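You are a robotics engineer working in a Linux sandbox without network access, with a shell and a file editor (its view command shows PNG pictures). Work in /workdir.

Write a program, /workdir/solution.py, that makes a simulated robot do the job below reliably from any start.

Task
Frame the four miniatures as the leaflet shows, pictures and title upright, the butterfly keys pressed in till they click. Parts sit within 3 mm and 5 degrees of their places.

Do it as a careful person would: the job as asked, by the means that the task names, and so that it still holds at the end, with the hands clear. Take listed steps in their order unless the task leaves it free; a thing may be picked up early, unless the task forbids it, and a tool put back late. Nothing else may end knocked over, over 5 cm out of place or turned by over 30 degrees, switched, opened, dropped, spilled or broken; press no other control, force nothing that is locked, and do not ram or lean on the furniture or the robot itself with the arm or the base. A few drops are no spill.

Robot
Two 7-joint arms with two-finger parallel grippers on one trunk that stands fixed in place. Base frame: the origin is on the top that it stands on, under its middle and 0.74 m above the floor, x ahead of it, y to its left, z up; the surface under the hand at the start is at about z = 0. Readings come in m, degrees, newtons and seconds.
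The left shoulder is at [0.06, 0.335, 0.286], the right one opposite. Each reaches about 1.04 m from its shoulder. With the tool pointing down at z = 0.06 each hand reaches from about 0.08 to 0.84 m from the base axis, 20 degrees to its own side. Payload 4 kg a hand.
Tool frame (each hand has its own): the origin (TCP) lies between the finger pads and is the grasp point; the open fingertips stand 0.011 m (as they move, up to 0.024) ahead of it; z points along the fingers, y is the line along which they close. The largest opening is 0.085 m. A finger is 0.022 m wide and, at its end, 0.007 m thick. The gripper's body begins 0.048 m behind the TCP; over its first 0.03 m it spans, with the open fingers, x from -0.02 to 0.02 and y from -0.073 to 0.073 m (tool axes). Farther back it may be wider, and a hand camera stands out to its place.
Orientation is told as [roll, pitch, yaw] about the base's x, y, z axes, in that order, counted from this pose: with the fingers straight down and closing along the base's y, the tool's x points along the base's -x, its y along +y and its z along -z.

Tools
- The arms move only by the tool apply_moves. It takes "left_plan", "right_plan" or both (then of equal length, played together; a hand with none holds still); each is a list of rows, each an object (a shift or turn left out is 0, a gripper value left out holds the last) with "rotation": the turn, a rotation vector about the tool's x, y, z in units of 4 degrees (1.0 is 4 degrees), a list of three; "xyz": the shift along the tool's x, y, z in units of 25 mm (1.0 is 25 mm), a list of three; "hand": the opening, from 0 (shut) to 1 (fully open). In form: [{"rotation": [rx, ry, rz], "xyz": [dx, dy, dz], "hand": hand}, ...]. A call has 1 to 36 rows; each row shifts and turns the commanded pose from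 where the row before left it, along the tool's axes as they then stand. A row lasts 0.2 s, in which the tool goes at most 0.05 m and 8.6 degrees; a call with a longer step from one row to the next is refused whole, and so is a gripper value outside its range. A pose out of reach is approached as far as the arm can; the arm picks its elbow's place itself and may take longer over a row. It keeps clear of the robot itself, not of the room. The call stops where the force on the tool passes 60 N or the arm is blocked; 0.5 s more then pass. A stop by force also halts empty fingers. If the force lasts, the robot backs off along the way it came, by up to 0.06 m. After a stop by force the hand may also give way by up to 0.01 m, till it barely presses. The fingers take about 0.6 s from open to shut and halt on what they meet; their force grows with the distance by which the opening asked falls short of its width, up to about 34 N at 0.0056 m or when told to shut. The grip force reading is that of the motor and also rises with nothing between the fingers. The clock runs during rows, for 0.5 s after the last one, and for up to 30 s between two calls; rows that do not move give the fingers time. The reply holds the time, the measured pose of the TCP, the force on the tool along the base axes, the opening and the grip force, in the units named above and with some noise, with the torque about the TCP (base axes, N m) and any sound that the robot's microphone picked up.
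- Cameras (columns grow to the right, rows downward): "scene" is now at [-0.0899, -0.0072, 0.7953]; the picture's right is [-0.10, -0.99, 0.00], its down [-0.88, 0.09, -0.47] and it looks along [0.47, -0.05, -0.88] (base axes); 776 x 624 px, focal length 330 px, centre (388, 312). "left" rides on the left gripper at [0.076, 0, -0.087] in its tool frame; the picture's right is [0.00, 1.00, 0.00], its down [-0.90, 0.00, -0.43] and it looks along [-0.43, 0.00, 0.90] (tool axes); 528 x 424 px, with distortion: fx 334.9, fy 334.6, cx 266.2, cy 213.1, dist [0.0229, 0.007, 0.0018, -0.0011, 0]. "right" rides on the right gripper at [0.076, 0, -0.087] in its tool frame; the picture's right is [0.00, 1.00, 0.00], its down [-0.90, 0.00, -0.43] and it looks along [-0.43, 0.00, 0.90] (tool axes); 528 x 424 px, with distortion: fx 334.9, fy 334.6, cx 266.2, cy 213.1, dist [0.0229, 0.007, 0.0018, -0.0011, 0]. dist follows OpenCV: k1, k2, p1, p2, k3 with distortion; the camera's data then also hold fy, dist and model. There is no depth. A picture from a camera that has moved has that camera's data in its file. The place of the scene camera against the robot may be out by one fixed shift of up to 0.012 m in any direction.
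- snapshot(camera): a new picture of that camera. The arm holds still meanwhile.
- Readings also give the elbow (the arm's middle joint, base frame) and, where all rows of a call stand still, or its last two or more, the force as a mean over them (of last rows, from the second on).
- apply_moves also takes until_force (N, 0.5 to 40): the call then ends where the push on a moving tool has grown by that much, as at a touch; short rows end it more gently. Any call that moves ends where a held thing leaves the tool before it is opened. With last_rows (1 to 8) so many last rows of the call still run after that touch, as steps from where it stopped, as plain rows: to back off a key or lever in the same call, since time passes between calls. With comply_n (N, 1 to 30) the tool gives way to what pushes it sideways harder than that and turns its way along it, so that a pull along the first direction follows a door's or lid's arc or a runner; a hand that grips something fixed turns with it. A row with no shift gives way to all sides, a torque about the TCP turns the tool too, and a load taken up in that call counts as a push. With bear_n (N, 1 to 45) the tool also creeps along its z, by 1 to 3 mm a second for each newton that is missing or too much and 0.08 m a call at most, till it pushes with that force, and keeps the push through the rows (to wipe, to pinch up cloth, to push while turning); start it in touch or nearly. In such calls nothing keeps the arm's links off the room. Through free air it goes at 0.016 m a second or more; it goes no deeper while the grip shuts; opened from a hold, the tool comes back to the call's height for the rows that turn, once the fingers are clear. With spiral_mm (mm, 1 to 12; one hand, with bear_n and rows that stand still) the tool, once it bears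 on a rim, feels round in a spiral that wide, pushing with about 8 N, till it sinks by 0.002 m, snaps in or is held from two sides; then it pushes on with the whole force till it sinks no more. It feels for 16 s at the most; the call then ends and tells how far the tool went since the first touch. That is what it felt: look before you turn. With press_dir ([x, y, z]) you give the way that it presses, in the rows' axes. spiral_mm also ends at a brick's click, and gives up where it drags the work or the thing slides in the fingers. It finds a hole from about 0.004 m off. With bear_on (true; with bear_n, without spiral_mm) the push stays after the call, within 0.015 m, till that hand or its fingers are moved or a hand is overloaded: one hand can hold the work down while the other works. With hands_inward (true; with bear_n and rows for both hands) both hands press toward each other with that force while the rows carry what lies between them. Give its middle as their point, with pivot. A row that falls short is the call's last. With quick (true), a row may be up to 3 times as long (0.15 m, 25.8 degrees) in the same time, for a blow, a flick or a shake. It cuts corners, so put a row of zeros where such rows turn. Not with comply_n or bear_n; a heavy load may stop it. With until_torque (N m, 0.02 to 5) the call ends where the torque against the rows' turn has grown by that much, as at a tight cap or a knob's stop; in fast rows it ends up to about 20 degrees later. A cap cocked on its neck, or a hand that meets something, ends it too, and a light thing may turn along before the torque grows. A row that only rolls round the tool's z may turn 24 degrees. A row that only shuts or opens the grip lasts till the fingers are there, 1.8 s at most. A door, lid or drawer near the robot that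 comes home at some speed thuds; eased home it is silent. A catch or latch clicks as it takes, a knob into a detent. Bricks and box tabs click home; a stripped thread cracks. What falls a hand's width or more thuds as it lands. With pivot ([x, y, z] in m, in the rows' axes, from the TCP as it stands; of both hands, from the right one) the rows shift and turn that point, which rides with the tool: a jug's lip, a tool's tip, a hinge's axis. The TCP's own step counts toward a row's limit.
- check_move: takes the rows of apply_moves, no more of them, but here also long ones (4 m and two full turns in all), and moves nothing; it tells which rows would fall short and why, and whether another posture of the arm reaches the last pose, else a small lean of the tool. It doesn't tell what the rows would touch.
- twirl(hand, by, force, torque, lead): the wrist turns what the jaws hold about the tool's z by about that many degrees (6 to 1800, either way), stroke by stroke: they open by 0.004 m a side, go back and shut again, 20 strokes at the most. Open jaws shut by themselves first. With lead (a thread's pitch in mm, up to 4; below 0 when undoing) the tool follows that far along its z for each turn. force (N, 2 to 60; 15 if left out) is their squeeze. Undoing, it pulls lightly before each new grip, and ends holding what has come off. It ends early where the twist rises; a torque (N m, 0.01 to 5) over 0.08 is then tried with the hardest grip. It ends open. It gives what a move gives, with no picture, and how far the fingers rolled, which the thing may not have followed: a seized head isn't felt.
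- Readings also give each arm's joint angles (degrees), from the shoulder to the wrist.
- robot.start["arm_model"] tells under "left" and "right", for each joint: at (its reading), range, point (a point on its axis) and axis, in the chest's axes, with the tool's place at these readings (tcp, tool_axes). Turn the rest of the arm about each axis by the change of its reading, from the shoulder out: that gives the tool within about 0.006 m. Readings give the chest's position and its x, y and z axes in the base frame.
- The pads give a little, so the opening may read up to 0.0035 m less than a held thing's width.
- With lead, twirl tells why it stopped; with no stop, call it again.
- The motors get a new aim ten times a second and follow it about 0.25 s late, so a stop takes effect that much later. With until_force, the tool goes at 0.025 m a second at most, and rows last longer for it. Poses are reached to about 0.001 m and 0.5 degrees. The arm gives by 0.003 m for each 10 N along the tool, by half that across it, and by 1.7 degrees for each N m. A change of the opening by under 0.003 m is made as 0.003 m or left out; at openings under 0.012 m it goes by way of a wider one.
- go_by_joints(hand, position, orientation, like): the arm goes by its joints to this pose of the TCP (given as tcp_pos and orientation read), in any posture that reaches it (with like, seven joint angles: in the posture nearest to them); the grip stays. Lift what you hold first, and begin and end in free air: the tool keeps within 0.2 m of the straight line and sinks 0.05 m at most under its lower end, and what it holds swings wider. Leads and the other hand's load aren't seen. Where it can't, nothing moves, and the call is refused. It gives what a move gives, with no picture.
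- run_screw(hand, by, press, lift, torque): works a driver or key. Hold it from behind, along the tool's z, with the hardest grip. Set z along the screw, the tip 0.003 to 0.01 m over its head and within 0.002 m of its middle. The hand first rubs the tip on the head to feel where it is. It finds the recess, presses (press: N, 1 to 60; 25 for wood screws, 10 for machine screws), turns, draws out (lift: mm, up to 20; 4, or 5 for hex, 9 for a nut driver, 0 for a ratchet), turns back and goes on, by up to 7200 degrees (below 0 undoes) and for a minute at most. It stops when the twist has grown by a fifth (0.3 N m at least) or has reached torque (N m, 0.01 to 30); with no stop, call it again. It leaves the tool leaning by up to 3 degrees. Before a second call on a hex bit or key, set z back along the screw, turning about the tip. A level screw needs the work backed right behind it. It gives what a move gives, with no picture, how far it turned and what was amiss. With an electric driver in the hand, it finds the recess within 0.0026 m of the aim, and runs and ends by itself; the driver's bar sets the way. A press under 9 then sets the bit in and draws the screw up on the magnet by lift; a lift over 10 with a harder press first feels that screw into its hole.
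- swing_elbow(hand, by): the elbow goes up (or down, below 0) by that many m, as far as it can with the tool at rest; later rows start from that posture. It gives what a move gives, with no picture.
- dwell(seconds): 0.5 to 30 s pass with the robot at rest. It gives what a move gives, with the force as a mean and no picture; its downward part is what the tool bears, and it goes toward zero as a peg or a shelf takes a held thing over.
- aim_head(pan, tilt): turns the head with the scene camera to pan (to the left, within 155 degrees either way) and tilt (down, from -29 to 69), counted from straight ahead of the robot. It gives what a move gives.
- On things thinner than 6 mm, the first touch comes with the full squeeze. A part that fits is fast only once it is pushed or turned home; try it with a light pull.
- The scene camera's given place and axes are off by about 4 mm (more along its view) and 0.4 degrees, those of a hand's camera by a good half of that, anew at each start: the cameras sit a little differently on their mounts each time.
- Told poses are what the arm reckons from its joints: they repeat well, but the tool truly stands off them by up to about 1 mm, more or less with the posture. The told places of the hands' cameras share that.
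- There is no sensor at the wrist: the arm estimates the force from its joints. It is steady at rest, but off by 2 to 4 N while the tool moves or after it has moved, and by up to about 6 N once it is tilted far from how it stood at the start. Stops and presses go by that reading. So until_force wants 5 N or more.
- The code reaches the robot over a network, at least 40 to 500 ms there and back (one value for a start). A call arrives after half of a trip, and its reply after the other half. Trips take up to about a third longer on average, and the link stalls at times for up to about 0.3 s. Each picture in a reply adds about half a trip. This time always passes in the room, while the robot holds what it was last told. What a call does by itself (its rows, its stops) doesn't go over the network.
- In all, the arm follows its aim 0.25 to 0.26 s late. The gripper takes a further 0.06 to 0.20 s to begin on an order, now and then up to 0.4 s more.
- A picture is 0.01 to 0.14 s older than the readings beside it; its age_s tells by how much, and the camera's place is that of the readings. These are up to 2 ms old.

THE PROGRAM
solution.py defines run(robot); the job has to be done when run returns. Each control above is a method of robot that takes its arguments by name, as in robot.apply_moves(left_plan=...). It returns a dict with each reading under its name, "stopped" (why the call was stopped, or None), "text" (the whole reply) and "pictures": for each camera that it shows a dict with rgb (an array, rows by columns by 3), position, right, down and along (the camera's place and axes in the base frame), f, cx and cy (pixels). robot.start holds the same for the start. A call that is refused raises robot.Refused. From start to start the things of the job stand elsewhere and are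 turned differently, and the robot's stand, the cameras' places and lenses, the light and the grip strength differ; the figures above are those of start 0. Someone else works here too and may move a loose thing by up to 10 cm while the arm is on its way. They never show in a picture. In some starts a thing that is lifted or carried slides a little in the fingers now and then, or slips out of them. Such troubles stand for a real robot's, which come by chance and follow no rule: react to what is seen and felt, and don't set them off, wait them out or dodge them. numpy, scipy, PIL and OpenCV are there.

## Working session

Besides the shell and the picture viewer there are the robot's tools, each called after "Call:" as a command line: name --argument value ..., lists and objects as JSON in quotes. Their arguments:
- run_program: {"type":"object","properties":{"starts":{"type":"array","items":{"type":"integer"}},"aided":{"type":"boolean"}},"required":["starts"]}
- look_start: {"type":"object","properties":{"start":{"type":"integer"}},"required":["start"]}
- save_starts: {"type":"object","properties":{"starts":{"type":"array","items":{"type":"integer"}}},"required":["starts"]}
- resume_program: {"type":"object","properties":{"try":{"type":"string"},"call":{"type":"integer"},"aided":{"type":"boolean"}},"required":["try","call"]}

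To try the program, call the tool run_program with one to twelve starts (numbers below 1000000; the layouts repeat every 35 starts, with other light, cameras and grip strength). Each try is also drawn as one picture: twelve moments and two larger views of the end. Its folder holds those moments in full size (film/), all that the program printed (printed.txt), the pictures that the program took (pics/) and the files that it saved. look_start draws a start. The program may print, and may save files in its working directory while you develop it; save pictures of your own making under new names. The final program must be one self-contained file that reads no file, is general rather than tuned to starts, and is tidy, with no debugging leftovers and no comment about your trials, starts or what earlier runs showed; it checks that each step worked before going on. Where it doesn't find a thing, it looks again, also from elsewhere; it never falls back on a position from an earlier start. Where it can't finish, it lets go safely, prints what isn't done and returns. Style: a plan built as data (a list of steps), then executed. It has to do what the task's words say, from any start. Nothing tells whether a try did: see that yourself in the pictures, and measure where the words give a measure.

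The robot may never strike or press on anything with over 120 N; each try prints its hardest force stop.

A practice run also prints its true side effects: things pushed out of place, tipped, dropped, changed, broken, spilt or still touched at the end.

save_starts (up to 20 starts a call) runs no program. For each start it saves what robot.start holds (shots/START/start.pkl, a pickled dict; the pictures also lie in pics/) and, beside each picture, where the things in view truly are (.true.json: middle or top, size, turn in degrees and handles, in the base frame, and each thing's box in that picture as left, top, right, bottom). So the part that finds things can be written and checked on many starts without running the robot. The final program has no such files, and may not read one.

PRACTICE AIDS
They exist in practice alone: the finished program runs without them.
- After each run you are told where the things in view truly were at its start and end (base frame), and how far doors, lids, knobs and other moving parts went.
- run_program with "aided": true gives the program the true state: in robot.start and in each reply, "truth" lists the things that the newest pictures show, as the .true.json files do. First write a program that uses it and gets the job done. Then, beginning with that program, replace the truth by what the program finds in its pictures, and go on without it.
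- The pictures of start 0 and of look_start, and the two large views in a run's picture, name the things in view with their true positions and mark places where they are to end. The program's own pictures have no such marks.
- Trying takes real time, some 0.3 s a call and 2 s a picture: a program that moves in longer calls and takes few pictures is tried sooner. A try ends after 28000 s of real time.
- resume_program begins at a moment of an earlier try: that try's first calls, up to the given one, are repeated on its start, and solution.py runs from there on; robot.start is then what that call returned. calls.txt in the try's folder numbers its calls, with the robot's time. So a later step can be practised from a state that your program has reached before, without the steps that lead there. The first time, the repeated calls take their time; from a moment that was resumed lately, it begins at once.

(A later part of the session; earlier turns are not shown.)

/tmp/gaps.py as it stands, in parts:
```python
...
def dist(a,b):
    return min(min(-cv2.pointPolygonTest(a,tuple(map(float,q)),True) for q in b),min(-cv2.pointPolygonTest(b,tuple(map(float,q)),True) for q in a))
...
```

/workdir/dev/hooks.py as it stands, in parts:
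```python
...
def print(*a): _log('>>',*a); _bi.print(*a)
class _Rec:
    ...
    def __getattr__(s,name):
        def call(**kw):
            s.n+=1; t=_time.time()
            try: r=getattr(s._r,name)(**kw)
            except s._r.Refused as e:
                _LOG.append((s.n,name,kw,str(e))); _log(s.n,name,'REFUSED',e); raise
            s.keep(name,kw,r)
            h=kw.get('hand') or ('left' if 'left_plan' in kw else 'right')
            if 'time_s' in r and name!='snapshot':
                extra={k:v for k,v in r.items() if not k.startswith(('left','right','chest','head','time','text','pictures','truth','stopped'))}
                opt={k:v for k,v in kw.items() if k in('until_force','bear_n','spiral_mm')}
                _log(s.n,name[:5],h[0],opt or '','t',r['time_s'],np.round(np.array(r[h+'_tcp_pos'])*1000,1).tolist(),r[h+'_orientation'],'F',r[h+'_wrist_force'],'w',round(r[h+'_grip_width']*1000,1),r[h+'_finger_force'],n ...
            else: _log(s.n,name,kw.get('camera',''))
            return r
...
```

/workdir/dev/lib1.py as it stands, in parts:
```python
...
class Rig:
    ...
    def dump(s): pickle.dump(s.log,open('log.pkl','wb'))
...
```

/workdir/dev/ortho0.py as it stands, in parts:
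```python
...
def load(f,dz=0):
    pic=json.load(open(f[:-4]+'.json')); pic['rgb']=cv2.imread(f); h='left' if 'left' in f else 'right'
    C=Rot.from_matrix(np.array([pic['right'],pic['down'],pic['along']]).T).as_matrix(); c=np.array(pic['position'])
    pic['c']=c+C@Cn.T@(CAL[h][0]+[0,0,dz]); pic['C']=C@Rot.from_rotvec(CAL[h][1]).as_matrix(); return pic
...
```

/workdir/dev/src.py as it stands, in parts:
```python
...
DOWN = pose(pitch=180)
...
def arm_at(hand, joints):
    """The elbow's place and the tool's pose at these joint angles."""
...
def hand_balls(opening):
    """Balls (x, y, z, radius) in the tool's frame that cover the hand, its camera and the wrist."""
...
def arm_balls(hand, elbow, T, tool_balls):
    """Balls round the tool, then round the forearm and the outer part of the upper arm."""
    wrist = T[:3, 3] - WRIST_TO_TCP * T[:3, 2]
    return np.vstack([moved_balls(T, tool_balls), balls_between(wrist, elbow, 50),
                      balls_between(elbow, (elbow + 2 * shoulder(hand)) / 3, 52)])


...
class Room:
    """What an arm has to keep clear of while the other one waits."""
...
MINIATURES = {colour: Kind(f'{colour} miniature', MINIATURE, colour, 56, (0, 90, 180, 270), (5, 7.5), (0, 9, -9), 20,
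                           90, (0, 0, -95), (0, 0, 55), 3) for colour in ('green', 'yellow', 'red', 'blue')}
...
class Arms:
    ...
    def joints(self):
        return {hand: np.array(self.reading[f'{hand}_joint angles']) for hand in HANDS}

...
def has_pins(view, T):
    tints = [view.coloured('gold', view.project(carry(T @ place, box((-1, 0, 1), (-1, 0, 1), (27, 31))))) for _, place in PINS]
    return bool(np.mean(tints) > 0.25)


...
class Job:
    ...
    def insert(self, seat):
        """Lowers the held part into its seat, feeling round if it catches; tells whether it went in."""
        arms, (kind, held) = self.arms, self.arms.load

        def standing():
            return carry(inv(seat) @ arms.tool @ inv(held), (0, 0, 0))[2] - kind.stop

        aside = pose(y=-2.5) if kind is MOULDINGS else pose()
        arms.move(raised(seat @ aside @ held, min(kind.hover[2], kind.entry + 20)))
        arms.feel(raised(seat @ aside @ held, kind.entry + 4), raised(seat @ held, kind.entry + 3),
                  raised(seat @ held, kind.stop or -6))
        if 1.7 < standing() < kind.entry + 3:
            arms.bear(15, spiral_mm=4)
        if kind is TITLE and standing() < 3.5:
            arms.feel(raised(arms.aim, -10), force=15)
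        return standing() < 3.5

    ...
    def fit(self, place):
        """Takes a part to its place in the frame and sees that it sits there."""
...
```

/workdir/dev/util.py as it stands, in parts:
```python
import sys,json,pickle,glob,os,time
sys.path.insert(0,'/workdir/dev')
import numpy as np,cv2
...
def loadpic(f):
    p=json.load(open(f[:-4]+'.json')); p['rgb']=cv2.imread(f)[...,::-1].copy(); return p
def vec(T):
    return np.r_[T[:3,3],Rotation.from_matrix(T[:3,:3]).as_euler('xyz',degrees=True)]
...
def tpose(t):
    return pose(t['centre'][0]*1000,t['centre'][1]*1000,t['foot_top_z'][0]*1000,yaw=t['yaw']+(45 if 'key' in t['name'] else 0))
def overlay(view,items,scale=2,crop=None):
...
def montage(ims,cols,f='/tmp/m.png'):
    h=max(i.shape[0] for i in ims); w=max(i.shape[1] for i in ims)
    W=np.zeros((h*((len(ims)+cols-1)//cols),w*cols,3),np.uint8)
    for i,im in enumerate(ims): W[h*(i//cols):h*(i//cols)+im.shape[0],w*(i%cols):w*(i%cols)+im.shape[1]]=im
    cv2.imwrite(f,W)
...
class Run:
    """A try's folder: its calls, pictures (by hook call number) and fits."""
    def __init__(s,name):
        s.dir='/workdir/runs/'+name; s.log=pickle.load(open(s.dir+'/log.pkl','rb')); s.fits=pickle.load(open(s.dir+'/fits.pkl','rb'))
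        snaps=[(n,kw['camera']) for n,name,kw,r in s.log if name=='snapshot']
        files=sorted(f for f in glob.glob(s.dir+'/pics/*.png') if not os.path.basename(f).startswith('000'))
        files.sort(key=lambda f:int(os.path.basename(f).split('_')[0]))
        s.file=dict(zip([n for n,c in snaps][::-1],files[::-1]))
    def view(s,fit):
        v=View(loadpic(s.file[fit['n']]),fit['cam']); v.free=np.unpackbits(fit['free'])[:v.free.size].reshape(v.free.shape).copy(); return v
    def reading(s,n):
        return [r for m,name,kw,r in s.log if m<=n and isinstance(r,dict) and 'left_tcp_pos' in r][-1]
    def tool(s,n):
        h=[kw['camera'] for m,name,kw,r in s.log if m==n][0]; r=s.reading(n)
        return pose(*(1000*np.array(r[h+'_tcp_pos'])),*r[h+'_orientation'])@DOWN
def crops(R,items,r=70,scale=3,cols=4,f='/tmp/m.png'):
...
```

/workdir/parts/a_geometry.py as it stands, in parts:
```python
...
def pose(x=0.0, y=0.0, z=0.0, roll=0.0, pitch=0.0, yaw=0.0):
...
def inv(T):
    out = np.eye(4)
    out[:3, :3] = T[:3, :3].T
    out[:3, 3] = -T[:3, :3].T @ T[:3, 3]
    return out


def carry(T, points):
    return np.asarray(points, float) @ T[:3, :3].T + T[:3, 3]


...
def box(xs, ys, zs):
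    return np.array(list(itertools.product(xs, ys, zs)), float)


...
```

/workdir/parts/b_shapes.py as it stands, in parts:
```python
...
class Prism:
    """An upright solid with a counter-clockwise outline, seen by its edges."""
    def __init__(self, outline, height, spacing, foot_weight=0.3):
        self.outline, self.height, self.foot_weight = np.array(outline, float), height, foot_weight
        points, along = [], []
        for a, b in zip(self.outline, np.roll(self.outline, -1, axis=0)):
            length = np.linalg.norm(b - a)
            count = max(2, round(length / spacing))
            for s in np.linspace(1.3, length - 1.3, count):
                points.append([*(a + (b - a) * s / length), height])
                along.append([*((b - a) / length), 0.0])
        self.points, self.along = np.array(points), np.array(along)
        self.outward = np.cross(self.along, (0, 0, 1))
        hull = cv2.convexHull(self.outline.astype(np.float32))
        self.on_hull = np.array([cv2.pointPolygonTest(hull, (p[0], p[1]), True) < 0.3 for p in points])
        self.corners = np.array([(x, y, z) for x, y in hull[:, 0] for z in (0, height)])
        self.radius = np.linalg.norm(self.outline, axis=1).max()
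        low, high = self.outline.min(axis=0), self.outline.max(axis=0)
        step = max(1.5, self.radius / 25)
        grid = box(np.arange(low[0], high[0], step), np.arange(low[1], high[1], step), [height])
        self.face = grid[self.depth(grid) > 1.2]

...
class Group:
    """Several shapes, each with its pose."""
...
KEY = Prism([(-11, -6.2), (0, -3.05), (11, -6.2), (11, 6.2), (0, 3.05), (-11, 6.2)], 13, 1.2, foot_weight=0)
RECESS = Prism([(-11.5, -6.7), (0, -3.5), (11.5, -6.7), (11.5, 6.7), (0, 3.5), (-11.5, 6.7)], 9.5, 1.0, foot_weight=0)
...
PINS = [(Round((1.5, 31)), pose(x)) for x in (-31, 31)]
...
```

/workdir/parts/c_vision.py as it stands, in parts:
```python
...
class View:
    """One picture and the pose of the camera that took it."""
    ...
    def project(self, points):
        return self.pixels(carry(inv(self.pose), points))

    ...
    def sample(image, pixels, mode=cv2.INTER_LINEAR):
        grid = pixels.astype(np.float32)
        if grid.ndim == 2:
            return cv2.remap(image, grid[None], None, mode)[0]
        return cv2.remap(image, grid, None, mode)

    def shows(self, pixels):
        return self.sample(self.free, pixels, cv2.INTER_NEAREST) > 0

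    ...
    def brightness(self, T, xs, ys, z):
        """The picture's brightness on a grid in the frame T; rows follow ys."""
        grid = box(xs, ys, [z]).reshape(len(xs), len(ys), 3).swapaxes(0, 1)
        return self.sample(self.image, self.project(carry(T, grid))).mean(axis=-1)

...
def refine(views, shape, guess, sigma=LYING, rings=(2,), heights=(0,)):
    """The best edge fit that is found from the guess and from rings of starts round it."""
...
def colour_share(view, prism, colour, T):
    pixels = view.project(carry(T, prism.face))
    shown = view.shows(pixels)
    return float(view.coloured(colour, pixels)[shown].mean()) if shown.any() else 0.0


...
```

View /tmp/m.png

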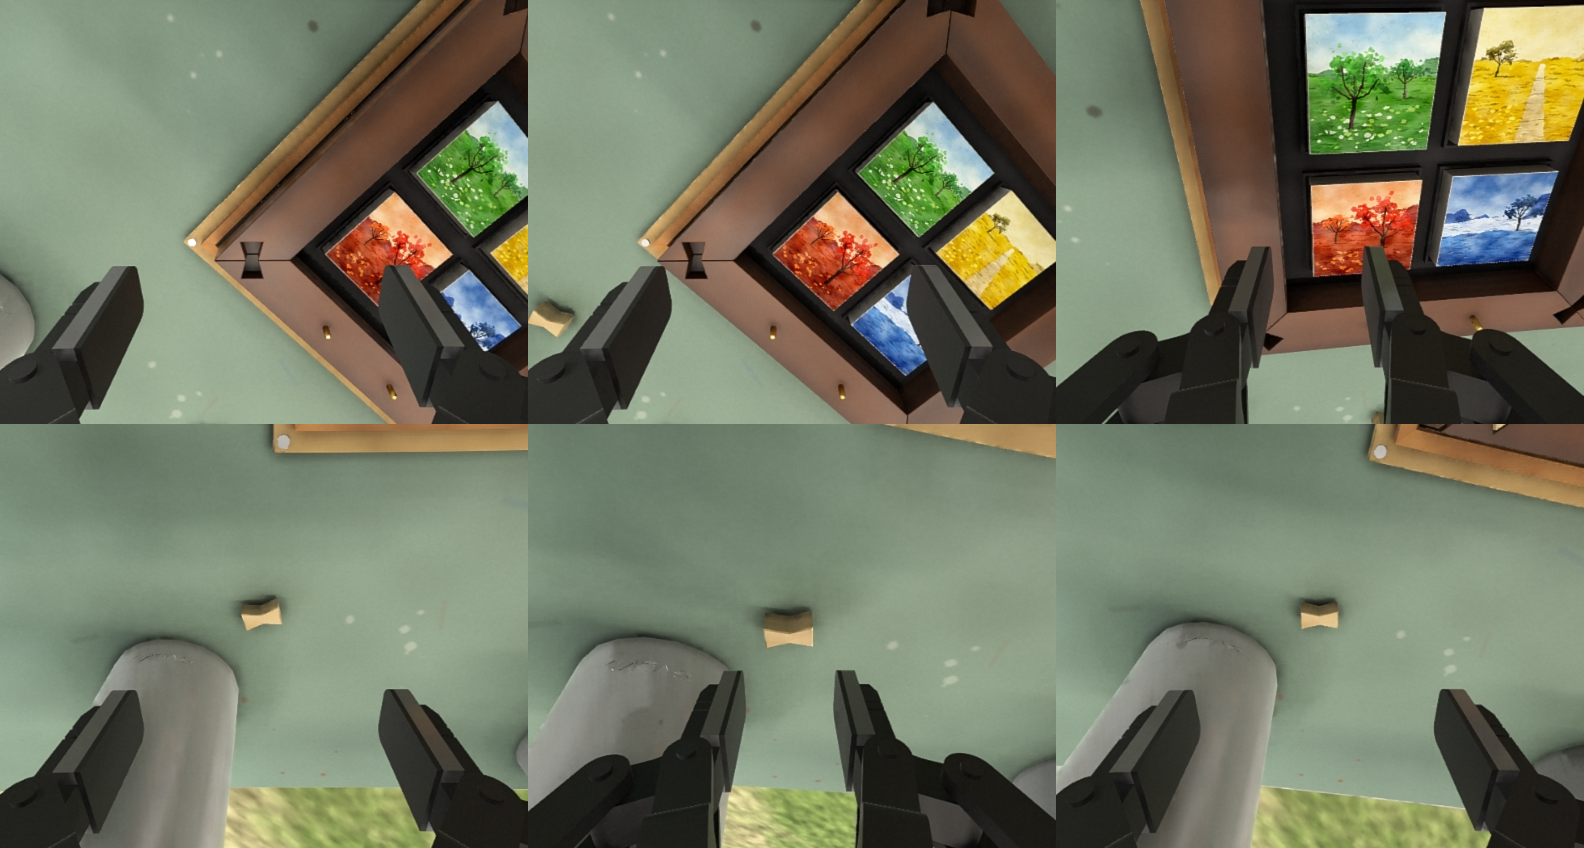

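```bash
cd /workdir; cat > /tmp/a.py <<'E'
import sys; sys.path.insert(0,'/workdir/dev')
from util import *
import re,collections
for d in sorted(glob.glob('runs/010*')):
    R=Run(d[5:])
    for n,nm,kw,r in R.log:
        if isinstance(r,str): print(d[9:],n,nm,'REFUSED',r[:170]); continue
        if nm=='snapshot' or n==0: continue
        L=[l for l in r['text'].split('\n') if not re.match(r'(time_s|left_|right_|chest|head|stopped|heard|\w+ joints allow)',l) and 'truth' not in l]
        h=kw.get('hand') or ('left' if 'left_plan' in kw else 'right')
        if L and not 'spiral_mm' in kw: print(d[9:],n,nm[:5],h[0],np.round(np.array(r[h+'_tcp_pos'])*1000).astype(int).tolist(),np.round(r[h+'_orientation']).astype(int).tolist(),np.round(r[h+'_joint angles']).astype(int).tolist(),' | '.join(L).replace('hand out of reach, approached as far as the arm can','OOR')[:200])
E
python3 /tmp/a.py | awk '{c[$1]++; if (c[$1]<=14) print}'
```

```text
start3 820 apply r [138, 267, 66] [0, -19, -170] [63, 62, -28, 58, 8, 71, -71] right OOR: row 3 (row 3: the arm would meet the robot's body; short by 0.007 m and 2.0 degrees)
start3 834 apply r [139, 269, 64] [0, 20, 12] [64, 63, -24, 55, 4, 73, 113] right OOR: row 2 (row 2: the arm would meet the other arm; short by 0.006 m and 0.0 degrees)
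start3 837 apply r [139, 268, 62] [0, 20, 12] [64, 63, -25, 55, 4, 73, 113] right OOR: row 3 (row 3: the arm would meet the other arm; short by 0.01 m and 0.0 degrees)
start3 838 apply r [139, 268, 62] [0, 20, 12] [64, 63, -25, 55, 4, 73, 113] right OOR: row 1 (row 1: the arm would meet the other arm; short by 0.012 m and 0.0 degrees)
start3 840 apply r [139, 268, 62] [0, 20, 12] [64, 63, -25, 55, 4, 73, 113] right OOR: row 1 (row 1: the arm would meet the other arm; short by 0.011 m and 0.0 degrees)
start3 855 apply r [136, 266, 69] [0, -10, -171] [67, 57, -24, 64, 12, 65, -78] right OOR: row 2 (row 2: the arm would meet the robot's body; short by 0.011 m and 2.0 degrees)
start3 866 apply r [139, 268, 68] [0, -18, -168] [64, 62, -25, 57, 6, 72, -68] right OOR: row 2 (row 2: the arm would meet the robot's body; short by 0.009 m and 2.0 degrees)
start3 880 apply r [139, 268, 64] [0, 20, 13] [64, 63, -25, 55, 4, 74, 114] right OOR: row 2 (row 2: the arm would meet the other arm; short by 0.006 m and 0.0 degrees)
start3 883 apply r [139, 269, 65] [0, 20, 12] [64, 63, -24, 55, 3, 73, 113] right OOR: row 3 (row 3: the arm would meet the other arm; short by 0.007 m and 0.0 degrees)
start3 884 apply r [139, 269, 65] [0, 20, 12] [64, 63, -24, 55, 3, 73, 113] right OOR: row 1 (row 1: the arm would meet the other arm; short by 0.012 m and 0.0 degrees)
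start3 886 apply r [139, 269, 66] [0, 20, 12] [64, 63, -24, 55, 3, 73, 113] right OOR: row 1 (row 1: the arm would meet the other arm; short by 0.007 m and 0.0 degrees)
start3 895 apply r [138, 268, 68] [0, -18, -168] [65, 62, -24, 57, 5, 72, -68] right OOR: row 2 (row 2: the arm would meet the robot's body; short by 0.009 m and 2.0 degrees)
start3 909 apply r [139, 268, 63] [0, 20, 12] [64, 63, -24, 56, 3, 72, 113] right OOR: row 2 (row 2: the arm would meet the other arm; short by 0.005 m and 0.0 degrees)
start3 912 apply r [139, 269, 65] [0, 20, 12] [64, 63, -25, 55, 4, 73, 114] right OOR: row 3 (row 3: the arm would meet the other arm; short by 0.008 m and 0.0 degrees)
```

```bash
cd /workdir; cat > /tmp/a.py <<'E'
import sys; sys.path.insert(0,'/workdir/dev')
from util import *
import re,collections
res=[]
for d in sorted(glob.glob('runs/010*')):
    R=Run(d[5:]); 
    room=Room(pose(345,0,15,yaw=-90),pose(5000,0))
    for n,nm,kw,r in R.log:
        if isinstance(r,str) or nm=='snapshot' or n<8: continue
        h=kw.get('hand') or ('left' if 'left_plan' in kw else 'right')
        q=np.array(r[h+'_joint angles']); e,T=arm_at(h,q); w=r[h+'_grip_width']*1000
        balls=arm_balls(h,e,T,hand_balls(w)); fixed=room.robot[h]
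        G=np.linalg.norm(balls[:,None,:3]-fixed[:,:3],axis=2)-fixed[:,3]-balls[:,3:4]
        i,j=np.unravel_index(G.argmin(),G.shape)
        oor='out of reach' in r['text']
        if oor or G.min()<22: res.append((round(G.min()),oor,d[14:],n,h[0],i,len(balls),np.round(fixed[j]).astype(int).tolist(),np.round(balls[i]).astype(int).tolist(),round(w),re.findall('would meet the (\w+)',r['text'])))
seen=set()
for x in sorted(res,key=lambda x:x[0]):
    k=(x[1],x[2],x[5],tuple(x[7]),x[0]//3)
    if k not in seen: print(*x); seen.add(k)
E
python3 /tmp/a.py | head -60
```

```text
1 True 3 837 r 10 31 [60, 330, 178, 50] [103, 263, 176, 28] 35 ['other']
1 False 3 839 r 10 31 [60, 330, 178, 50] [102, 263, 175, 28] 85 []
1 False 6 745 r 16 31 [-32, 0, 279, 34] [-1, 78, 271, 50] 25 []
2 False 6 747 r 16 31 [-28, 0, 246, 34] [8, 77, 261, 50] 25 []
3 False 3 836 r 10 31 [60, 330, 136, 50] [104, 263, 150, 28] 35 []
3 True 3 909 r 10 31 [60, 330, 178, 50] [104, 262, 177, 28] 35 ['other']
6 False 3 857 r 5 31 [60, 330, 94, 50] [138, 315, 89, 23] 35 []
6 False 3 859 r 5 31 [60, 330, 136, 50] [138, 321, 132, 23] 85 []
6 False 6 748 r 16 31 [-37, 0, 312, 34] [8, 78, 319, 50] 25 []
8 False 6 744 r 14 31 [-32, 0, 279, 34] [-4, 84, 271, 47] 85 []
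9 False 7 206 r 9 31 [48, 0, 105, 28] [122, 10, 130, 42] 35 []
11 True 3 855 r 5 31 [60, 330, 136, 50] [140, 315, 116, 23] 35 ['robot']
11 False 3 870 r 3 31 [60, 330, 94, 50] [138, 323, 102, 17] 85 []
12 False 3 739 r 10 31 [60, 330, 178, 50] [100, 250, 172, 28] 35 []
12 False 3 743 r 10 31 [60, 330, 220, 50] [101, 251, 206, 28] 22 []
12 False 3 824 r 3 31 [60, 330, 94, 50] [138, 322, 101, 17] 85 []
13 False 3 829 r 12 31 [60, 330, 286, 68] [174, 278, 258, 47] 85 []
14 False 3 741 r 10 31 [60, 330, 136, 50] [102, 249, 146, 28] 35 []
15 False 3 864 r 12 31 [60, 330, 286, 68] [176, 278, 259, 47] 85 []
15 False 3 869 r 5 31 [60, 330, 136, 50] [147, 319, 129, 23] 36 []
15 True 3 895 r 5 31 [60, 330, 94, 50] [146, 319, 112, 23] 35 ['robot']
15 False 3 907 r 10 31 [60, 330, 220, 50] [128, 266, 220, 28] 85 []
16 False 3 822 r 5 31 [60, 330, 94, 50] [147, 317, 83, 23] 35 []
16 False 6 206 r 6 31 [60, 330, 286, 68] [73, 221, 257, 30] 85 []
17 False 3 891 r 1 31 [60, 330, 136, 50] [120, 279, 131, 12] 85 []
19 False 3 106 r 10 31 [60, 330, 286, 68] [156, 267, 278, 28] 85 []
19 False 3 818 r 12 31 [60, 330, 286, 68] [176, 268, 259, 47] 85 []
20 False 1 9 l 30 31 [60, 330, 286, 68] [109, 335, 417, 52] 85 []
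20 False 1 11 r 30 31 [60, -330, 286, 68] [98, -341, 421, 52] 85 []
20 False 2 9 l 30 31 [60, 330, 286, 68] [108, 335, 418, 52] 85 []
20 False 2 11 r 30 31 [60, -330, 286, 68] [98, -340, 421, 52] 85 []
20 False 3 8 l 30 31 [60, 330, 286, 68] [109, 340, 417, 52] 85 []
20 False 3 12 r 30 31 [60, -330, 286, 68] [120, -336, 413, 52] 85 []
20 False 4 8 l 30 31 [60, 330, 286, 68] [125, 284, 401, 52] 85 []
20 False 4 12 r 30 31 [60, -330, 286, 68] [98, -341, 421, 52] 85 []
20 False 5 9 l 30 31 [60, 330, 286, 68] [124, 288, 404, 52] 85 []
20 False 5 13 r 30 31 [60, -330, 286, 68] [98, -340, 421, 52] 85 []
20 False 6 9 l 30 31 [60, 330, 286, 68] [111, 336, 416, 52] 85 []
20 False 6 11 r 30 31 [60, -330, 286, 68] [98, -340, 421, 52] 85 []
20 False 7 8 l 30 31 [60, 330, 286, 68] [124, 286, 403, 52] 85 []
20 False 7 12 r 30 31 [60, -330, 286, 68] [98, -341, 421, 52] 85 []
20 False 7 204 r 8 31 [48, 0, 105, 28] [124, 11, 117, 30] 35 []
20 False 8 9 l 30 31 [60, 330, 286, 68] [124, 288, 404, 52] 85 []
20 False 8 13 r 30 31 [60, -330, 286, 68] [98, -340, 421, 52] 85 []/tmp/a.py:16: SyntaxWarning: invalid escape sequence '\w'
  if oor or G.min()<22: res.append((round(G.min()),oor,d[14:],n,h[0],i,len(balls),np.round(fixed[j]).astype(int).tolist(),np.round(balls[i]).astype(int).tolist(),round(w),re.findall('would meet the (\w+)',r['text'])))
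```

```bash
cd /workdir; cat > /tmp/a.py <<'E'
import sys; sys.path.insert(0,'/workdir/dev')
from util import *
import re
def tl(r,h): return pose(*(1000*np.array(r[h+'_tcp_pos'])),*r[h+'_orientation'])@DOWN
for d in sys.argv[1:]:
    R=Run(d); L={n:(nm,kw,r) for n,nm,kw,r in R.log}
    for f in R.fits:
        if f['who']!='measure': continue
        n=f['n']; h=L[n][1]['camera']; hp=[q for q in R.fits if q['n']==n and q['who']=='held_pose'][0]
        name=hp['shape'][0][0]; jaws=inv(hp['shape'][0][1]); part=hp['pose']@inv(jaws); held=inv(part)@R.tool(n)
        seat=f['pose']; out=[]; m=n+2; sp=''
        while m in L and L[m][0]=='apply_moves' and 'hand' not in L[m][1][h+'_plan'][0]:
            P=tl(L[m][2],h)@inv(held); e=(inv(seat)@P)[:3,3]
            if 'spiral_mm' in L[m][1]: sp='SPIRAL'
            out.append(np.round(e,1).tolist()); m+=1
        s=[q for q in R.fits if q['n']>n and q['n']<n+10 and q['who']=='sits']
        T=R.tool(n); xs=(inv(seat)@T)[:3,0]
        if name=='KEY' or sp or out[-1][2]>1.2: print(d[9:],n,h[0],name[:4],'tilt',round(math.degrees(math.asin(T[2,0]))),'toolx',np.round(xs[:2]).astype(int).tolist(),'held d',vec(inv(hp['guess'])@hp['pose'])[:2].round(1).tolist(),'%.2f'%hp['support'],'seat d',vec(inv(f['guess'])@seat)[:2].round(1).tolist(),'%.2f'%f['support'],*out,sp,'sits',(inv(seat)@s[0]['pose'])[:3,3].round(1).tolist() if s else None)
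E
python3 /tmp/a.py 010_start{1,2,3,4,5,6,7,8} | sed 's/, /,/g'
```

```text
1 186 l KEY tilt 0 toolx [0,1] held d [-0.0,0.1] 0.86 seat d [-0.8,0.2] 0.94 [-0.3,0.1,3.9]  sits [0.7,0.2,0.9]
1 206 l KEY tilt 0 toolx [0,-1] held d [0.1,0.1] 0.93 seat d [-0.2,-0.6] 0.90 [0.3,-0.1,3.8]  sits [0.2,0.2,0.9]
1 288 r KEY tilt 0 toolx [0,1] held d [1.8,0.0] 0.75 seat d [0.1,-0.8] 0.71 [-0.3,0.1,9.4] [-0.7,-2.7,4.1] SPIRAL sits [-0.8,-1.6,1.0]
2 175 r KEY tilt 0 toolx [0,1] held d [-0.7,0.1] 0.82 seat d [-0.1,-1.1] 0.75 [-0.1,0.2,9.6] [1.9,1.8,3.6] SPIRAL sits [1.2,1.4,0.9]
2 196 r KEY tilt 0 toolx [0,1] held d [0.1,0.1] 0.59 seat d [1.5,-0.8] 0.75 [-0.5,-0.4,4.3]  sits [-0.7,0.1,0.9]
2 216 r KEY tilt 0 toolx [0,1] held d [-0.2,0.0] 0.67 seat d [-0.2,-0.9] 0.91 [-0.2,1.1,6.3]  sits [0.4,1.1,0.9]
2 240 l KEY tilt 0 toolx [0,1] held d [0.0,-0.0] 0.82 seat d [1.1,-0.0] 0.92 [-0.2,0.0,3.7]  sits [-0.2,0.0,1.0]
3 721 l KEY tilt 0 toolx [0,1] held d [-0.3,0.0] 0.80 seat d [0.6,0.0] 0.86 [0.1,0.5,3.9]  sits [-0.9,0.1,0.9]
3 775 l KEY tilt 0 toolx [0,-1] held d [-0.2,0.1] 0.90 seat d [-1.2,-1.0] 0.81 [-0.4,0.2,4.6]  sits [0.3,0.5,0.9]
3 798 r KEY tilt 0 toolx [0,1] held d [1.0,0.0] 0.69 seat d [-0.1,-0.5] 0.82 [-0.0,2.7,9.9] [-1.2,-1.0,4.6] SPIRAL sits [0.1,0.4,0.9]
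4 139 r MOUL tilt 0 toolx [-1,0] held d [-0.2,-0.2] 0.57 seat d [0.5,-0.4] 0.83 [0.1,-0.1,1.3]  sits [0.1,0.5,-0.0]
4 169 r MOUL tilt 0 toolx [-1,0] held d [1.4,-0.0] 0.56 seat d [0.4,0.7] 0.95 [1.7,-0.5,1.4]  sits [0.1,0.1,-0.1]
4 184 r KEY tilt 0 toolx [0,1] held d [-0.3,0.0] 0.67 seat d [0.2,-0.3] 0.75 [0.5,-0.9,9.1] [-2.0,0.6,4.9] SPIRAL sits [-0.9,0.6,1.0]
4 208 l KEY tilt 0 toolx [0,-1] held d [0.5,0.0] 0.56 seat d [-0.8,-0.8] 0.85 [0.1,0.5,6.5]  sits [0.5,-0.5,0.9]
4 228 l KEY tilt 0 toolx [0,-1] held d [-0.7,0.0] 0.79 seat d [-1.2,-1.0] 0.70 [-0.2,0.1,3.7]  sits [-0.1,0.3,0.9]
4 248 l KEY tilt 0 toolx [0,1] held d [-1.5,0.1] 0.94 seat d [-1.7,-0.3] 0.92 [-0.3,0.1,11.4] [2.4,2.3,2.9] SPIRAL sits [2.8,0.7,0.9]
5 163 r KEY tilt 0 toolx [0,-1] held d [-0.4,0.0] 0.52 seat d [0.9,-0.4] 0.72 [0.1,-0.9,9.2] [1.0,2.9,4.3] SPIRAL sits [-0.2,0.9,0.9]
5 184 r KEY tilt 0 toolx [0,1] held d [-0.2,0.0] 0.71 seat d [0.6,-1.3] 0.70 [-0.5,0.0,9.2] [0.6,2.3,3.9] SPIRAL sits [0.8,1.3,0.9]
5 205 r KEY tilt 0 toolx [0,-1] held d [-0.7,0.1] 0.80 seat d [-0.8,-1.9] 0.85 [-0.3,0.1,4.1]  sits [0.9,0.3,0.9]
5 229 l KEY tilt 0 toolx [0,-1] held d [-0.1,0.0] 0.56 seat d [-1.2,-0.1] 0.91 [0.3,0.1,3.6]  sits [0.3,0.6,1.0]
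6 161 r KEY tilt 0 toolx [0,-1] held d [0.2,0.0] 0.89 seat d [-0.3,0.7] 0.68 [-0.4,0.1,9.4] [0.6,-2.7,2.3] SPIRAL sits [0.2,-2.6,1.0]
6 194 r KEY tilt 0 toolx [0,-1] held d [-0.1,0.0] 0.81 seat d [-0.2,-1.7] 0.94 [-0.2,-0.6,3.8]  sits [0.0,-0.3,1.0]
6 214 r KEY tilt 0 toolx [0,1] held d [0.0,0.1] 0.59 seat d [-0.4,-0.1] 0.88 [-0.2,-0.0,6.0]  sits [-0.2,0.6,0.9]
6 234 r KEY tilt 0 toolx [0,-1] held d [-0.5,0.0] 0.78 seat d [0.1,-0.3] 0.71 [-0.0,-0.1,3.6]  sits [0.0,-0.1,1.0]
6 257 l KEY tilt 0 toolx [0,1] held d [0.2,-0.0] 0.89 seat d [1.0,0.3] 0.82 [-0.3,-0.2,3.9]  sits [-0.2,0.1,1.0]
7 168 r KEY tilt 0 toolx [0,1] held d [0.3,0.1] 0.74 seat d [0.5,-1.0] 0.74 [0.1,-0.0,3.9]  sits [-0.0,0.2,0.9]
7 189 r KEY tilt 10 toolx [0,1] held d [-0.7,0.0] 0.62 seat d [-0.2,-0.1] 0.85 [0.1,-1.3,9.1] [-0.3,0.2,2.6] SPIRAL sits [-0.1,0.4,1.0]
7 210 r KEY tilt 0 toolx [0,-1] held d [-0.4,-0.0] 0.64 seat d [0.1,-0.7] 0.67 [-0.3,0.8,5.3]  sits [0.1,1.0,0.9]
7 233 l KEY tilt 0 toolx [0,1] held d [-1.2,-0.0] 0.73 seat d [1.8,-0.7] 0.80 [0.0,-0.3,3.7]  sits [-0.4,-0.4,1.0]
8 174 l KEY tilt 0 toolx [0,1] held d [-0.3,0.0] 0.66 seat d [0.7,-0.9] 0.65 [0.1,0.4,5.6]  sits [-0.1,0.4,0.9]
8 197 l KEY tilt 0 toolx [0,1] held d [-0.3,-0.0] 0.78 seat d [0.3,-0.6] 0.87 [0.4,0.2,4.4]  sits [-0.2,-0.2,1.0]
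8 217 l KEY tilt 0 toolx [0,-1] held d [-1.0,-0.0] 0.58 seat d [0.6,-0.1] 0.79 [0.0,-0.5,5.8]  sits [0.1,0.1,0.9]
8 237 l KEY tilt 0 toolx [0,-1] held d [-0.6,0.0] 0.66 seat d [1.0,-0.4] 0.80 [-0.0,0.0,3.9]  sits [0.4,0.4,1.0]
```

```bash
cd /workdir; cat > /tmp/a.py <<'E'
import sys; sys.path.insert(0,'/workdir/dev')
from util import *
ims=[]
for d,n in [(1,288),(2,175),(3,798),(4,184),(4,248),(5,163),(5,184),(6,161),(7,189),(1,186),(6,194),(8,197)]:
    R=Run(f'010_start{d}'); f=[q for q in R.fits if q['n']==n and q['who']=='measure'][0]; hp=[q for q in R.fits if q['n']==n and q['who']=='held_pose'][0]
    v=R.view(f); v.free[:]=1; c=(v.project([carry(f['pose'],(0,0,9))])[0]+v.project([carry(hp['pose'],(0,0,9))])[0])/2
    RE=Prism(RECESS.outline,9.5,3,0); KE=Group([(Prism(KEY.outline,13,3,0),hp['shape'][0][1])])
    im=overlay(v,[(RE,f['pose'],(0,255,0)),(KE,hp['pose'],(0,0,255))],3,(c,66)).copy(); cv2.putText(im,f'{d}/{n}',(4,18),0,0.6,(255,255,255),2); ims.append(im)
montage(ims,4)
E
python3 /tmp/a.py
```

```text
(no output)
```

View /tmp/m.png

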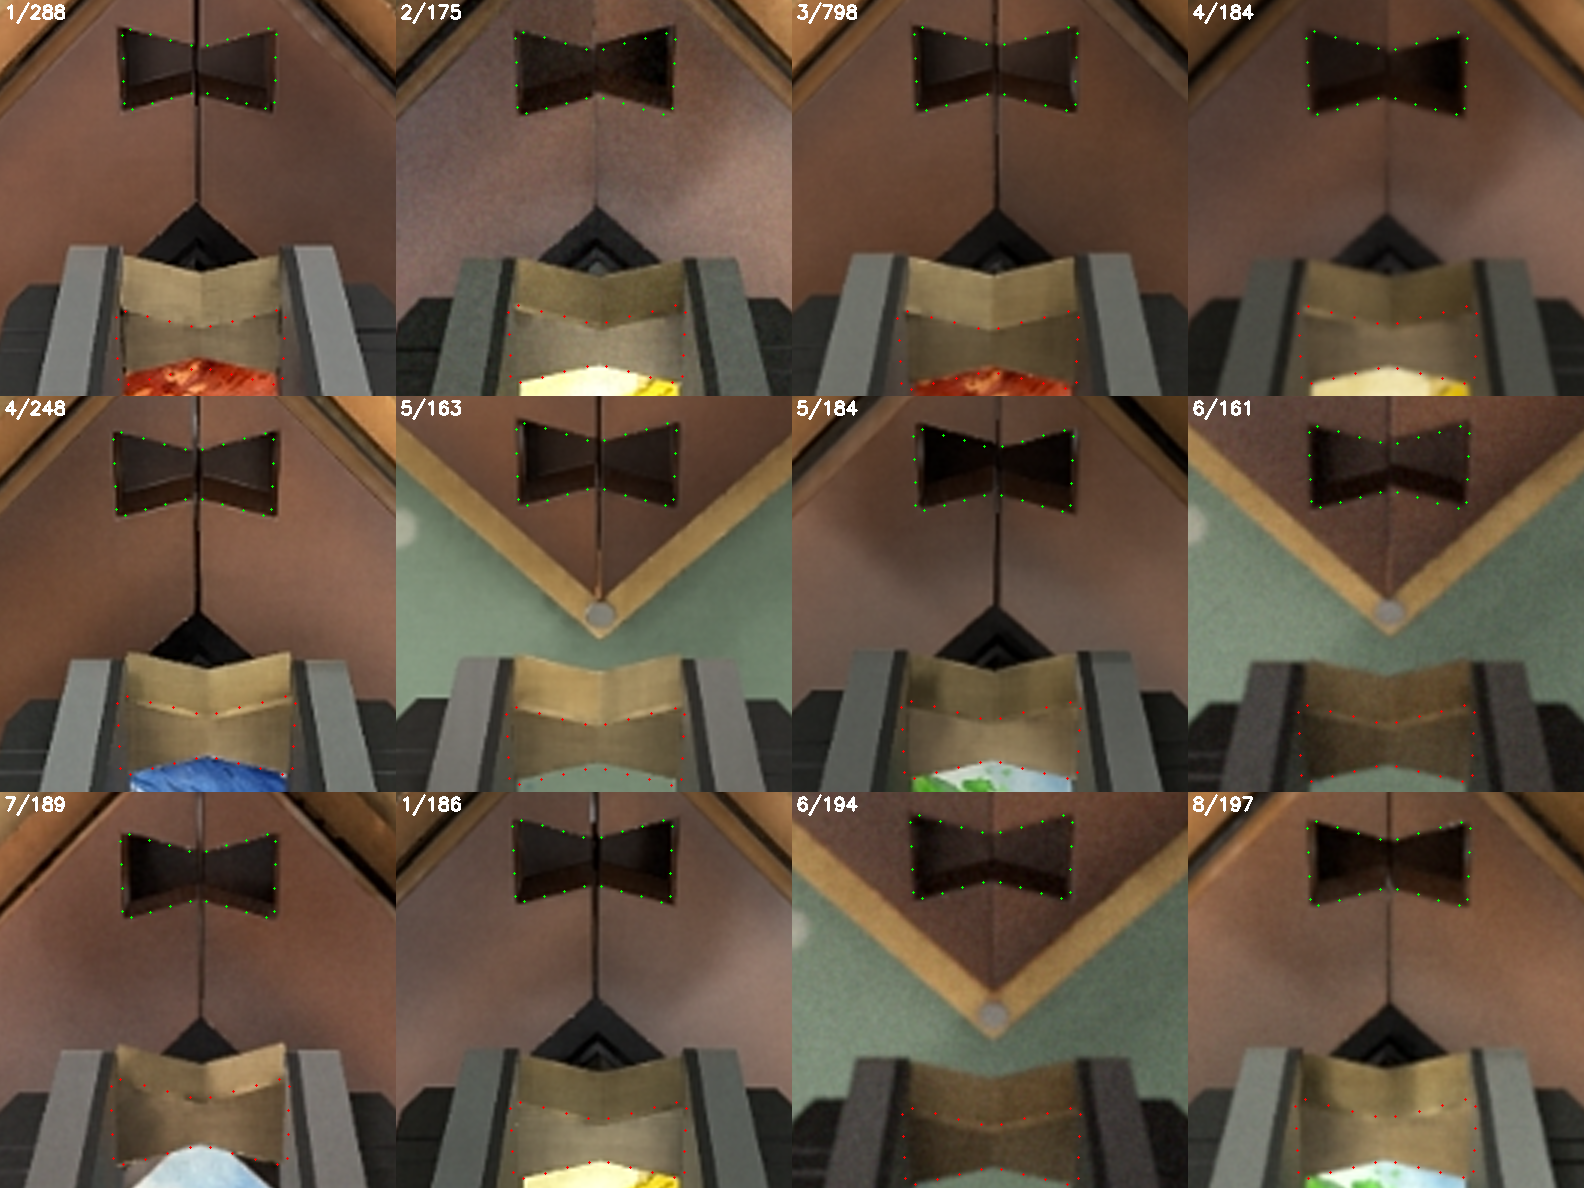

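```bash
cd /workdir; cat >> dev/util.py <<'E'
def kind_of(t):
    n=t['name']
    if 'key' in n: return S.KEYS
    if 'plate' in n: return S.TITLE
    if 'mould' in n: return S.MOULDINGS
    for c,k in S.MINIATURES.items():
        if 'mini' in n and c in n: return k
def pictures(names,who=None):
    """(run, n, view, truth list) for each hand picture that has a fit."""
    for name in names:
        R=Run(name); done=set(); L={n:(nm,kw,r) for n,nm,kw,r in R.log}
        for f in R.fits:
            if f['n'] in done or L[f['n']][1].get('camera') not in('left','right') or (who and f['who'] not in who): continue
            done.add(f['n']); yield R,f['n'],R.view(f),L[f['n']][2].get('truth',[]),f['who']
E
cat > /tmp/a.py <<'E'
import sys; sys.path.insert(0,'/workdir/dev')
from util import *
R=Run('010_start3'); print(sorted({t['name'] for n,nm,kw,r in R.log if isinstance(r,dict) for t in r.get('truth',[])}))
rows=[]
for R,n,v,tr,who in pictures([f'010_start{i}' for i in range(1,9)],('inspect','spot','pick','spot_askew')):
    for t in tr:
        k=kind_of(t)
        if k is None and 'mini' in t['name']: k=MINIATURES['red']
        if k is None or t['foot_top_z'][0]>0.001 or t['tilt']>3: continue
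        T=tpose(t); px=v.project(carry(T,k.shape.face))
        if v.shows(px).mean()<0.9 or math.dist(v.pose[:3,3],T[:3,3])>320: continue
        rows.append((R.dir[-6:],n,who,t['name'],t['foot_top_z'][1],T,v.pose,R.file[n],np.packbits(v.free)))
pickle.dump(rows,open('/tmp/rows.pkl','wb')); import collections; print(collections.Counter(r[3] for r in rows))
E
python3 /tmp/a.py
```

```text
['blue miniature painting', 'brush tin', 'butterfly key', 'frame back', 'green miniature painting', 'leaflet', 'masking tape roll', 'moulding', 'pinned moulding', 'red miniature painting', 'shut pencil case', 'sketchbook', 'title plate', 'yellow miniature painting']
Counter({'butterfly key': 239, 'moulding': 121, 'title plate': 69, 'pinned moulding': 46, 'blue miniature painting': 22, 'yellow miniature painting': 18, 'red miniature painting': 18, 'green miniature painting': 16})
```

```bash
cd /workdir; cat > /tmp/a.py <<'E'
import sys; sys.path.insert(0,'/workdir/dev')
from util import *
rows=pickle.load(open('/tmp/rows.pkl','rb')); out=[]
for run,n,who,name,top,T,cam,f,free in rows:
    v=View(loadpic(f),cam); v.free=np.unpackbits(free)[:v.free.size].reshape(v.free.shape).copy()
    k=kind_of({'name':name}); s=refine([v],k.shape,T,rings=(1.5,))
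    px=v.project(carry(s.pose,k.shape.face)); tones=v.sample(v.tones,px)
    out.append(dict(run=run,n=n,who=who,name=name,T=T,pose=s.pose,sup=s.support,seen=s.seen,tones=tones[::max(1,len(tones)//60)],share=colour_share(v,k.shape,k.colour,s.pose),cam=cam,f=f,dist=math.dist(cam[:3,3],T[:3,3])))
pickle.dump(out,open('/tmp/out.pkl','wb'))
for name in sorted({o['name'] for o in out}):
    O=[o for o in out if o['name']==name]; t=np.vstack([o['tones'] for o in O])
    print(name,len(O),'sup',np.percentile([o['sup'] for o in O],[0,5,25,50]),'share',np.percentile([o['share'] for o in O],[0,5,25,50]))
    med=np.array([np.median(o['tones'],0) for o in O]); print('   median tones min',med.min(0),'max',med.max(0))
E
time python3 /tmp/a.py
```

```text
blue miniature painting 22 sup [0.76 0.77 0.82 0.84] share [0.73 0.74 0.8  0.83]
   median tones min [-0.2   0.39 -0.26] max [-0.14  0.48 -0.01]
butterfly key 239 sup [0.66 0.73 0.87 0.92] share [0.   0.53 1.   1.  ]
   median tones min [ 0.11 -0.24 -0.39] max [ 0.31 -0.01  0.44]
green miniature painting 16 sup [0.76 0.79 0.81 0.84] share [0.65 0.65 0.65 0.66]
   median tones min [-0.29 -0.68 -0.02] max [-0.24 -0.55  0.27]
moulding 121 sup [0.67 0.73 0.77 0.81] share [1. 1. 1. 1.]
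   median tones min [ 0.33 -0.16 -0.89] max [ 0.52  0.06 -0.34]
pinned moulding 46 sup [0.67 0.71 0.74 0.79] share [0.76 0.98 0.99 0.99]
   median tones min [ 0.34 -0.17 -0.76] max [ 0.52  0.   -0.28]
red miniature painting 18 sup [0.78 0.78 0.84 0.85] share [0.68 0.69 0.7  0.7 ]
   median tones min [ 0.93 -0.43 -0.87] max [ 1.03 -0.29 -0.56]
title plate 69 sup [0.74 0.79 0.85 0.91] share [0.01 0.06 0.22 0.37]
   median tones min [ 0.12 -0.7  -0.28] max [ 0.35 -0.03  0.48]
yellow miniature painting 18 sup [0.73 0.74 0.87 0.88] share [0.49 0.5  0.52 0.54]
   median tones min [ 0.19 -1.06  0.14] max [ 0.29 -0.69  0.33]
real	0m20.439s
user	0m20.367s
sys	0m0.256s
```

```bash
cd /workdir; cat > /tmp/a.py <<'E'
import sys; sys.path.insert(0,'/workdir/dev')
from util import *
out=pickle.load(open('/tmp/out.pkl','rb')); res={}
def pin(view,T):
    c=[]
    for _,place in PINS:
        on=view.sample(view.tones,view.project(carry(T@place,box((-1.5,0,1.5),(-1.5,0,1.5),(24,27,30)))))
        off=view.sample(view.tones,view.project(carry(T@place,box((-16,-12,12,16),(-2,0,2),(22,)))))
        c.append(np.percentile(np.linalg.norm(on-np.median(off,axis=0),axis=1),80))
    return c
ims=[]
for o in out:
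    if 'mould' in o['name']:
        v=View(loadpic(o['f']),o['cam']); c=pin(v,o['pose']); res.setdefault(o['name'],[]).append((np.mean(c),min(c),max(c),o['run'],o['n'],o['who'],round(o['dist']),has_pins(v,o['pose'])))
for k,r in res.items():
    r.sort(); print(k); [print('  ',np.round(x[:3],2),*x[3:]) for x in (r[:8] if 'pin' in k else r[-8:])]; print('  median',r[len(r)//2][:3])
m=[]
for o in out:
    if 'plate' in o['name']:
        v=View(loadpic(o['f']),o['cam']); T=o['pose']
        g=lambda T:v.brightness(T,np.arange(-7.6,-6,0.4),np.arange(-2,2.1,0.5),9).mean()
        a,b=g(T),g(T@pose(yaw=180)); m.append((round((a-b)/(a+b)*2,3),o['run'],o['n'],o['who'],round(o['dist'])))
        if o['who']!='spot_askew' or o['n']%5==0: ims.append(cv2.cvtColor(v.brightness(T,np.arange(-40,40,.2),np.arange(10,-10,-.2),9).clip(0,255).astype(np.uint8),cv2.COLOR_GRAY2BGR))
m.sort(); print(m[:12]); print([x for x in m if x[3]!='spot_askew']); montage(ims[:32],4)
E
time python3 /tmp/a.py | sed 's/np.float32//g'
```

```text
moulding
   [0.09 0.04 0.14] start2 140 pick 178 False
   [0.09 0.04 0.14] start6 124 pick 178 False
   [0.1  0.04 0.16] start1 122 pick 182 False
   [0.1  0.04 0.17] start4 149 pick 176 False
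   [0.11 0.03 0.18] start1 147 pick 181 False
   [0.11 0.04 0.18] start3 657 pick 175 False
   [0.12 0.09 0.15] start6 139 pick 176 False
   [0.17 0.06 0.29] start6 109 pick 178 False
  median ((0.03728435), (0.031491995), (0.0430767))
pinned moulding
   [0.5  0.38 0.62] start3 596 spot_askew 273 True
   [0.52 0.51 0.53] start3 373 spot_askew 297 True
   [0.56 0.54 0.58] start3 567 spot_askew 318 True
   [0.57 0.53 0.62] start3 565 spot_askew 297 True
   [0.58 0.56 0.6 ] start3 471 spot_askew 317 True
   [0.58 0.55 0.61] start3 594 spot_askew 274 True
   [0.58 0.54 0.62] start3 379 spot_askew 274 True
   [0.59 0.53 0.64] start3 475 spot_askew 274 True
  median ((0.6912253), (0.6440039), (0.7384466))
[((-0.019), 'start6', 284, 'pick', 163), ((0.062), 'start6', 296, 'pick', 160), ((0.09), 'start6', 291, 'spot_askew', 240), ((0.097), 'start2', 255, 'pick', 155), ((0.099), 'start6', 279, 'spot_askew', 241), ((0.109), 'start6', 293, 'spot_askew', 241), ((0.115), 'start2', 253, 'spot', 207), ((0.12), 'start6', 281, 'spot_askew', 242), ((0.121), 'start5', 242, 'spot', 207), ((0.128), 'start8', 59, 'inspect', 290), ((0.131), 'start6', 273, 'spot', 210), ((0.133), 'start7', 92, 'spot', 302)]
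[((-0.019), 'start6', 284, 'pick', 163), ((0.062), 'start6', 296, 'pick', 160), ((0.097), 'start2', 255, 'pick', 155), ((0.115), 'start2', 253, 'spot', 207), ((0.121), 'start5', 242, 'spot', 207), ((0.128), 'start8', 59, 'inspect', 290), ((0.131), 'start6', 273, 'spot', 210), ((0.133), 'start7', 92, 'spot', 302), ((0.141), 'start6', 313, 'spot', 208), ((0.143), 'start6', 367, 'spot', 208), ((0.143), 'start7', 41, 'inspect', 256), ((0.149), 'start6', 407, 'spot', 208), ((0.149), 'start6', 597, 'spot', 207), ((0.15), 'start6', 277, 'spot', 209), ((0.15), 'start6', 309, 'spot', 208), ((0.153), 'start6', 591, 'spot', 207), ((0.158), 'start6', 413, 'spot', 208), ((0.158), 'start6', 489, 'spot', 208), ((0.162), 'start6', 495, 'spot', 206), ((0.162), 'start6', 673, 'spot', 208), ((0.163), 'start6', 679, 'spot', 208), ((0.167), 'start7', 246, 'spot', 207), ((0.169), 'start6', 373, 'spot', 208), ((0.173), 'start6', 319, 'spot', 208), ((0.174), 'start5', 251, 'spot', 208), ((0.178), 'start8', 250, 'spot', 206), ((0.182), 'start5', 60, 'inspect', 249), ((0.189), 'start5', 271, 'spot', 208), ((0.198), 'start7', 122, 'spot', 254), ((0.206), 'start5', 258, 'pick', 155), ((0.216), 'start7', 248, 'pick', 155), ((0.268), 'start5', 273, 'pick', 156), ((0.28), 'start8', 252, 'pick', 155)]
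real	0m3.708s
user	0m3.739s
sys	0m0.149s
```

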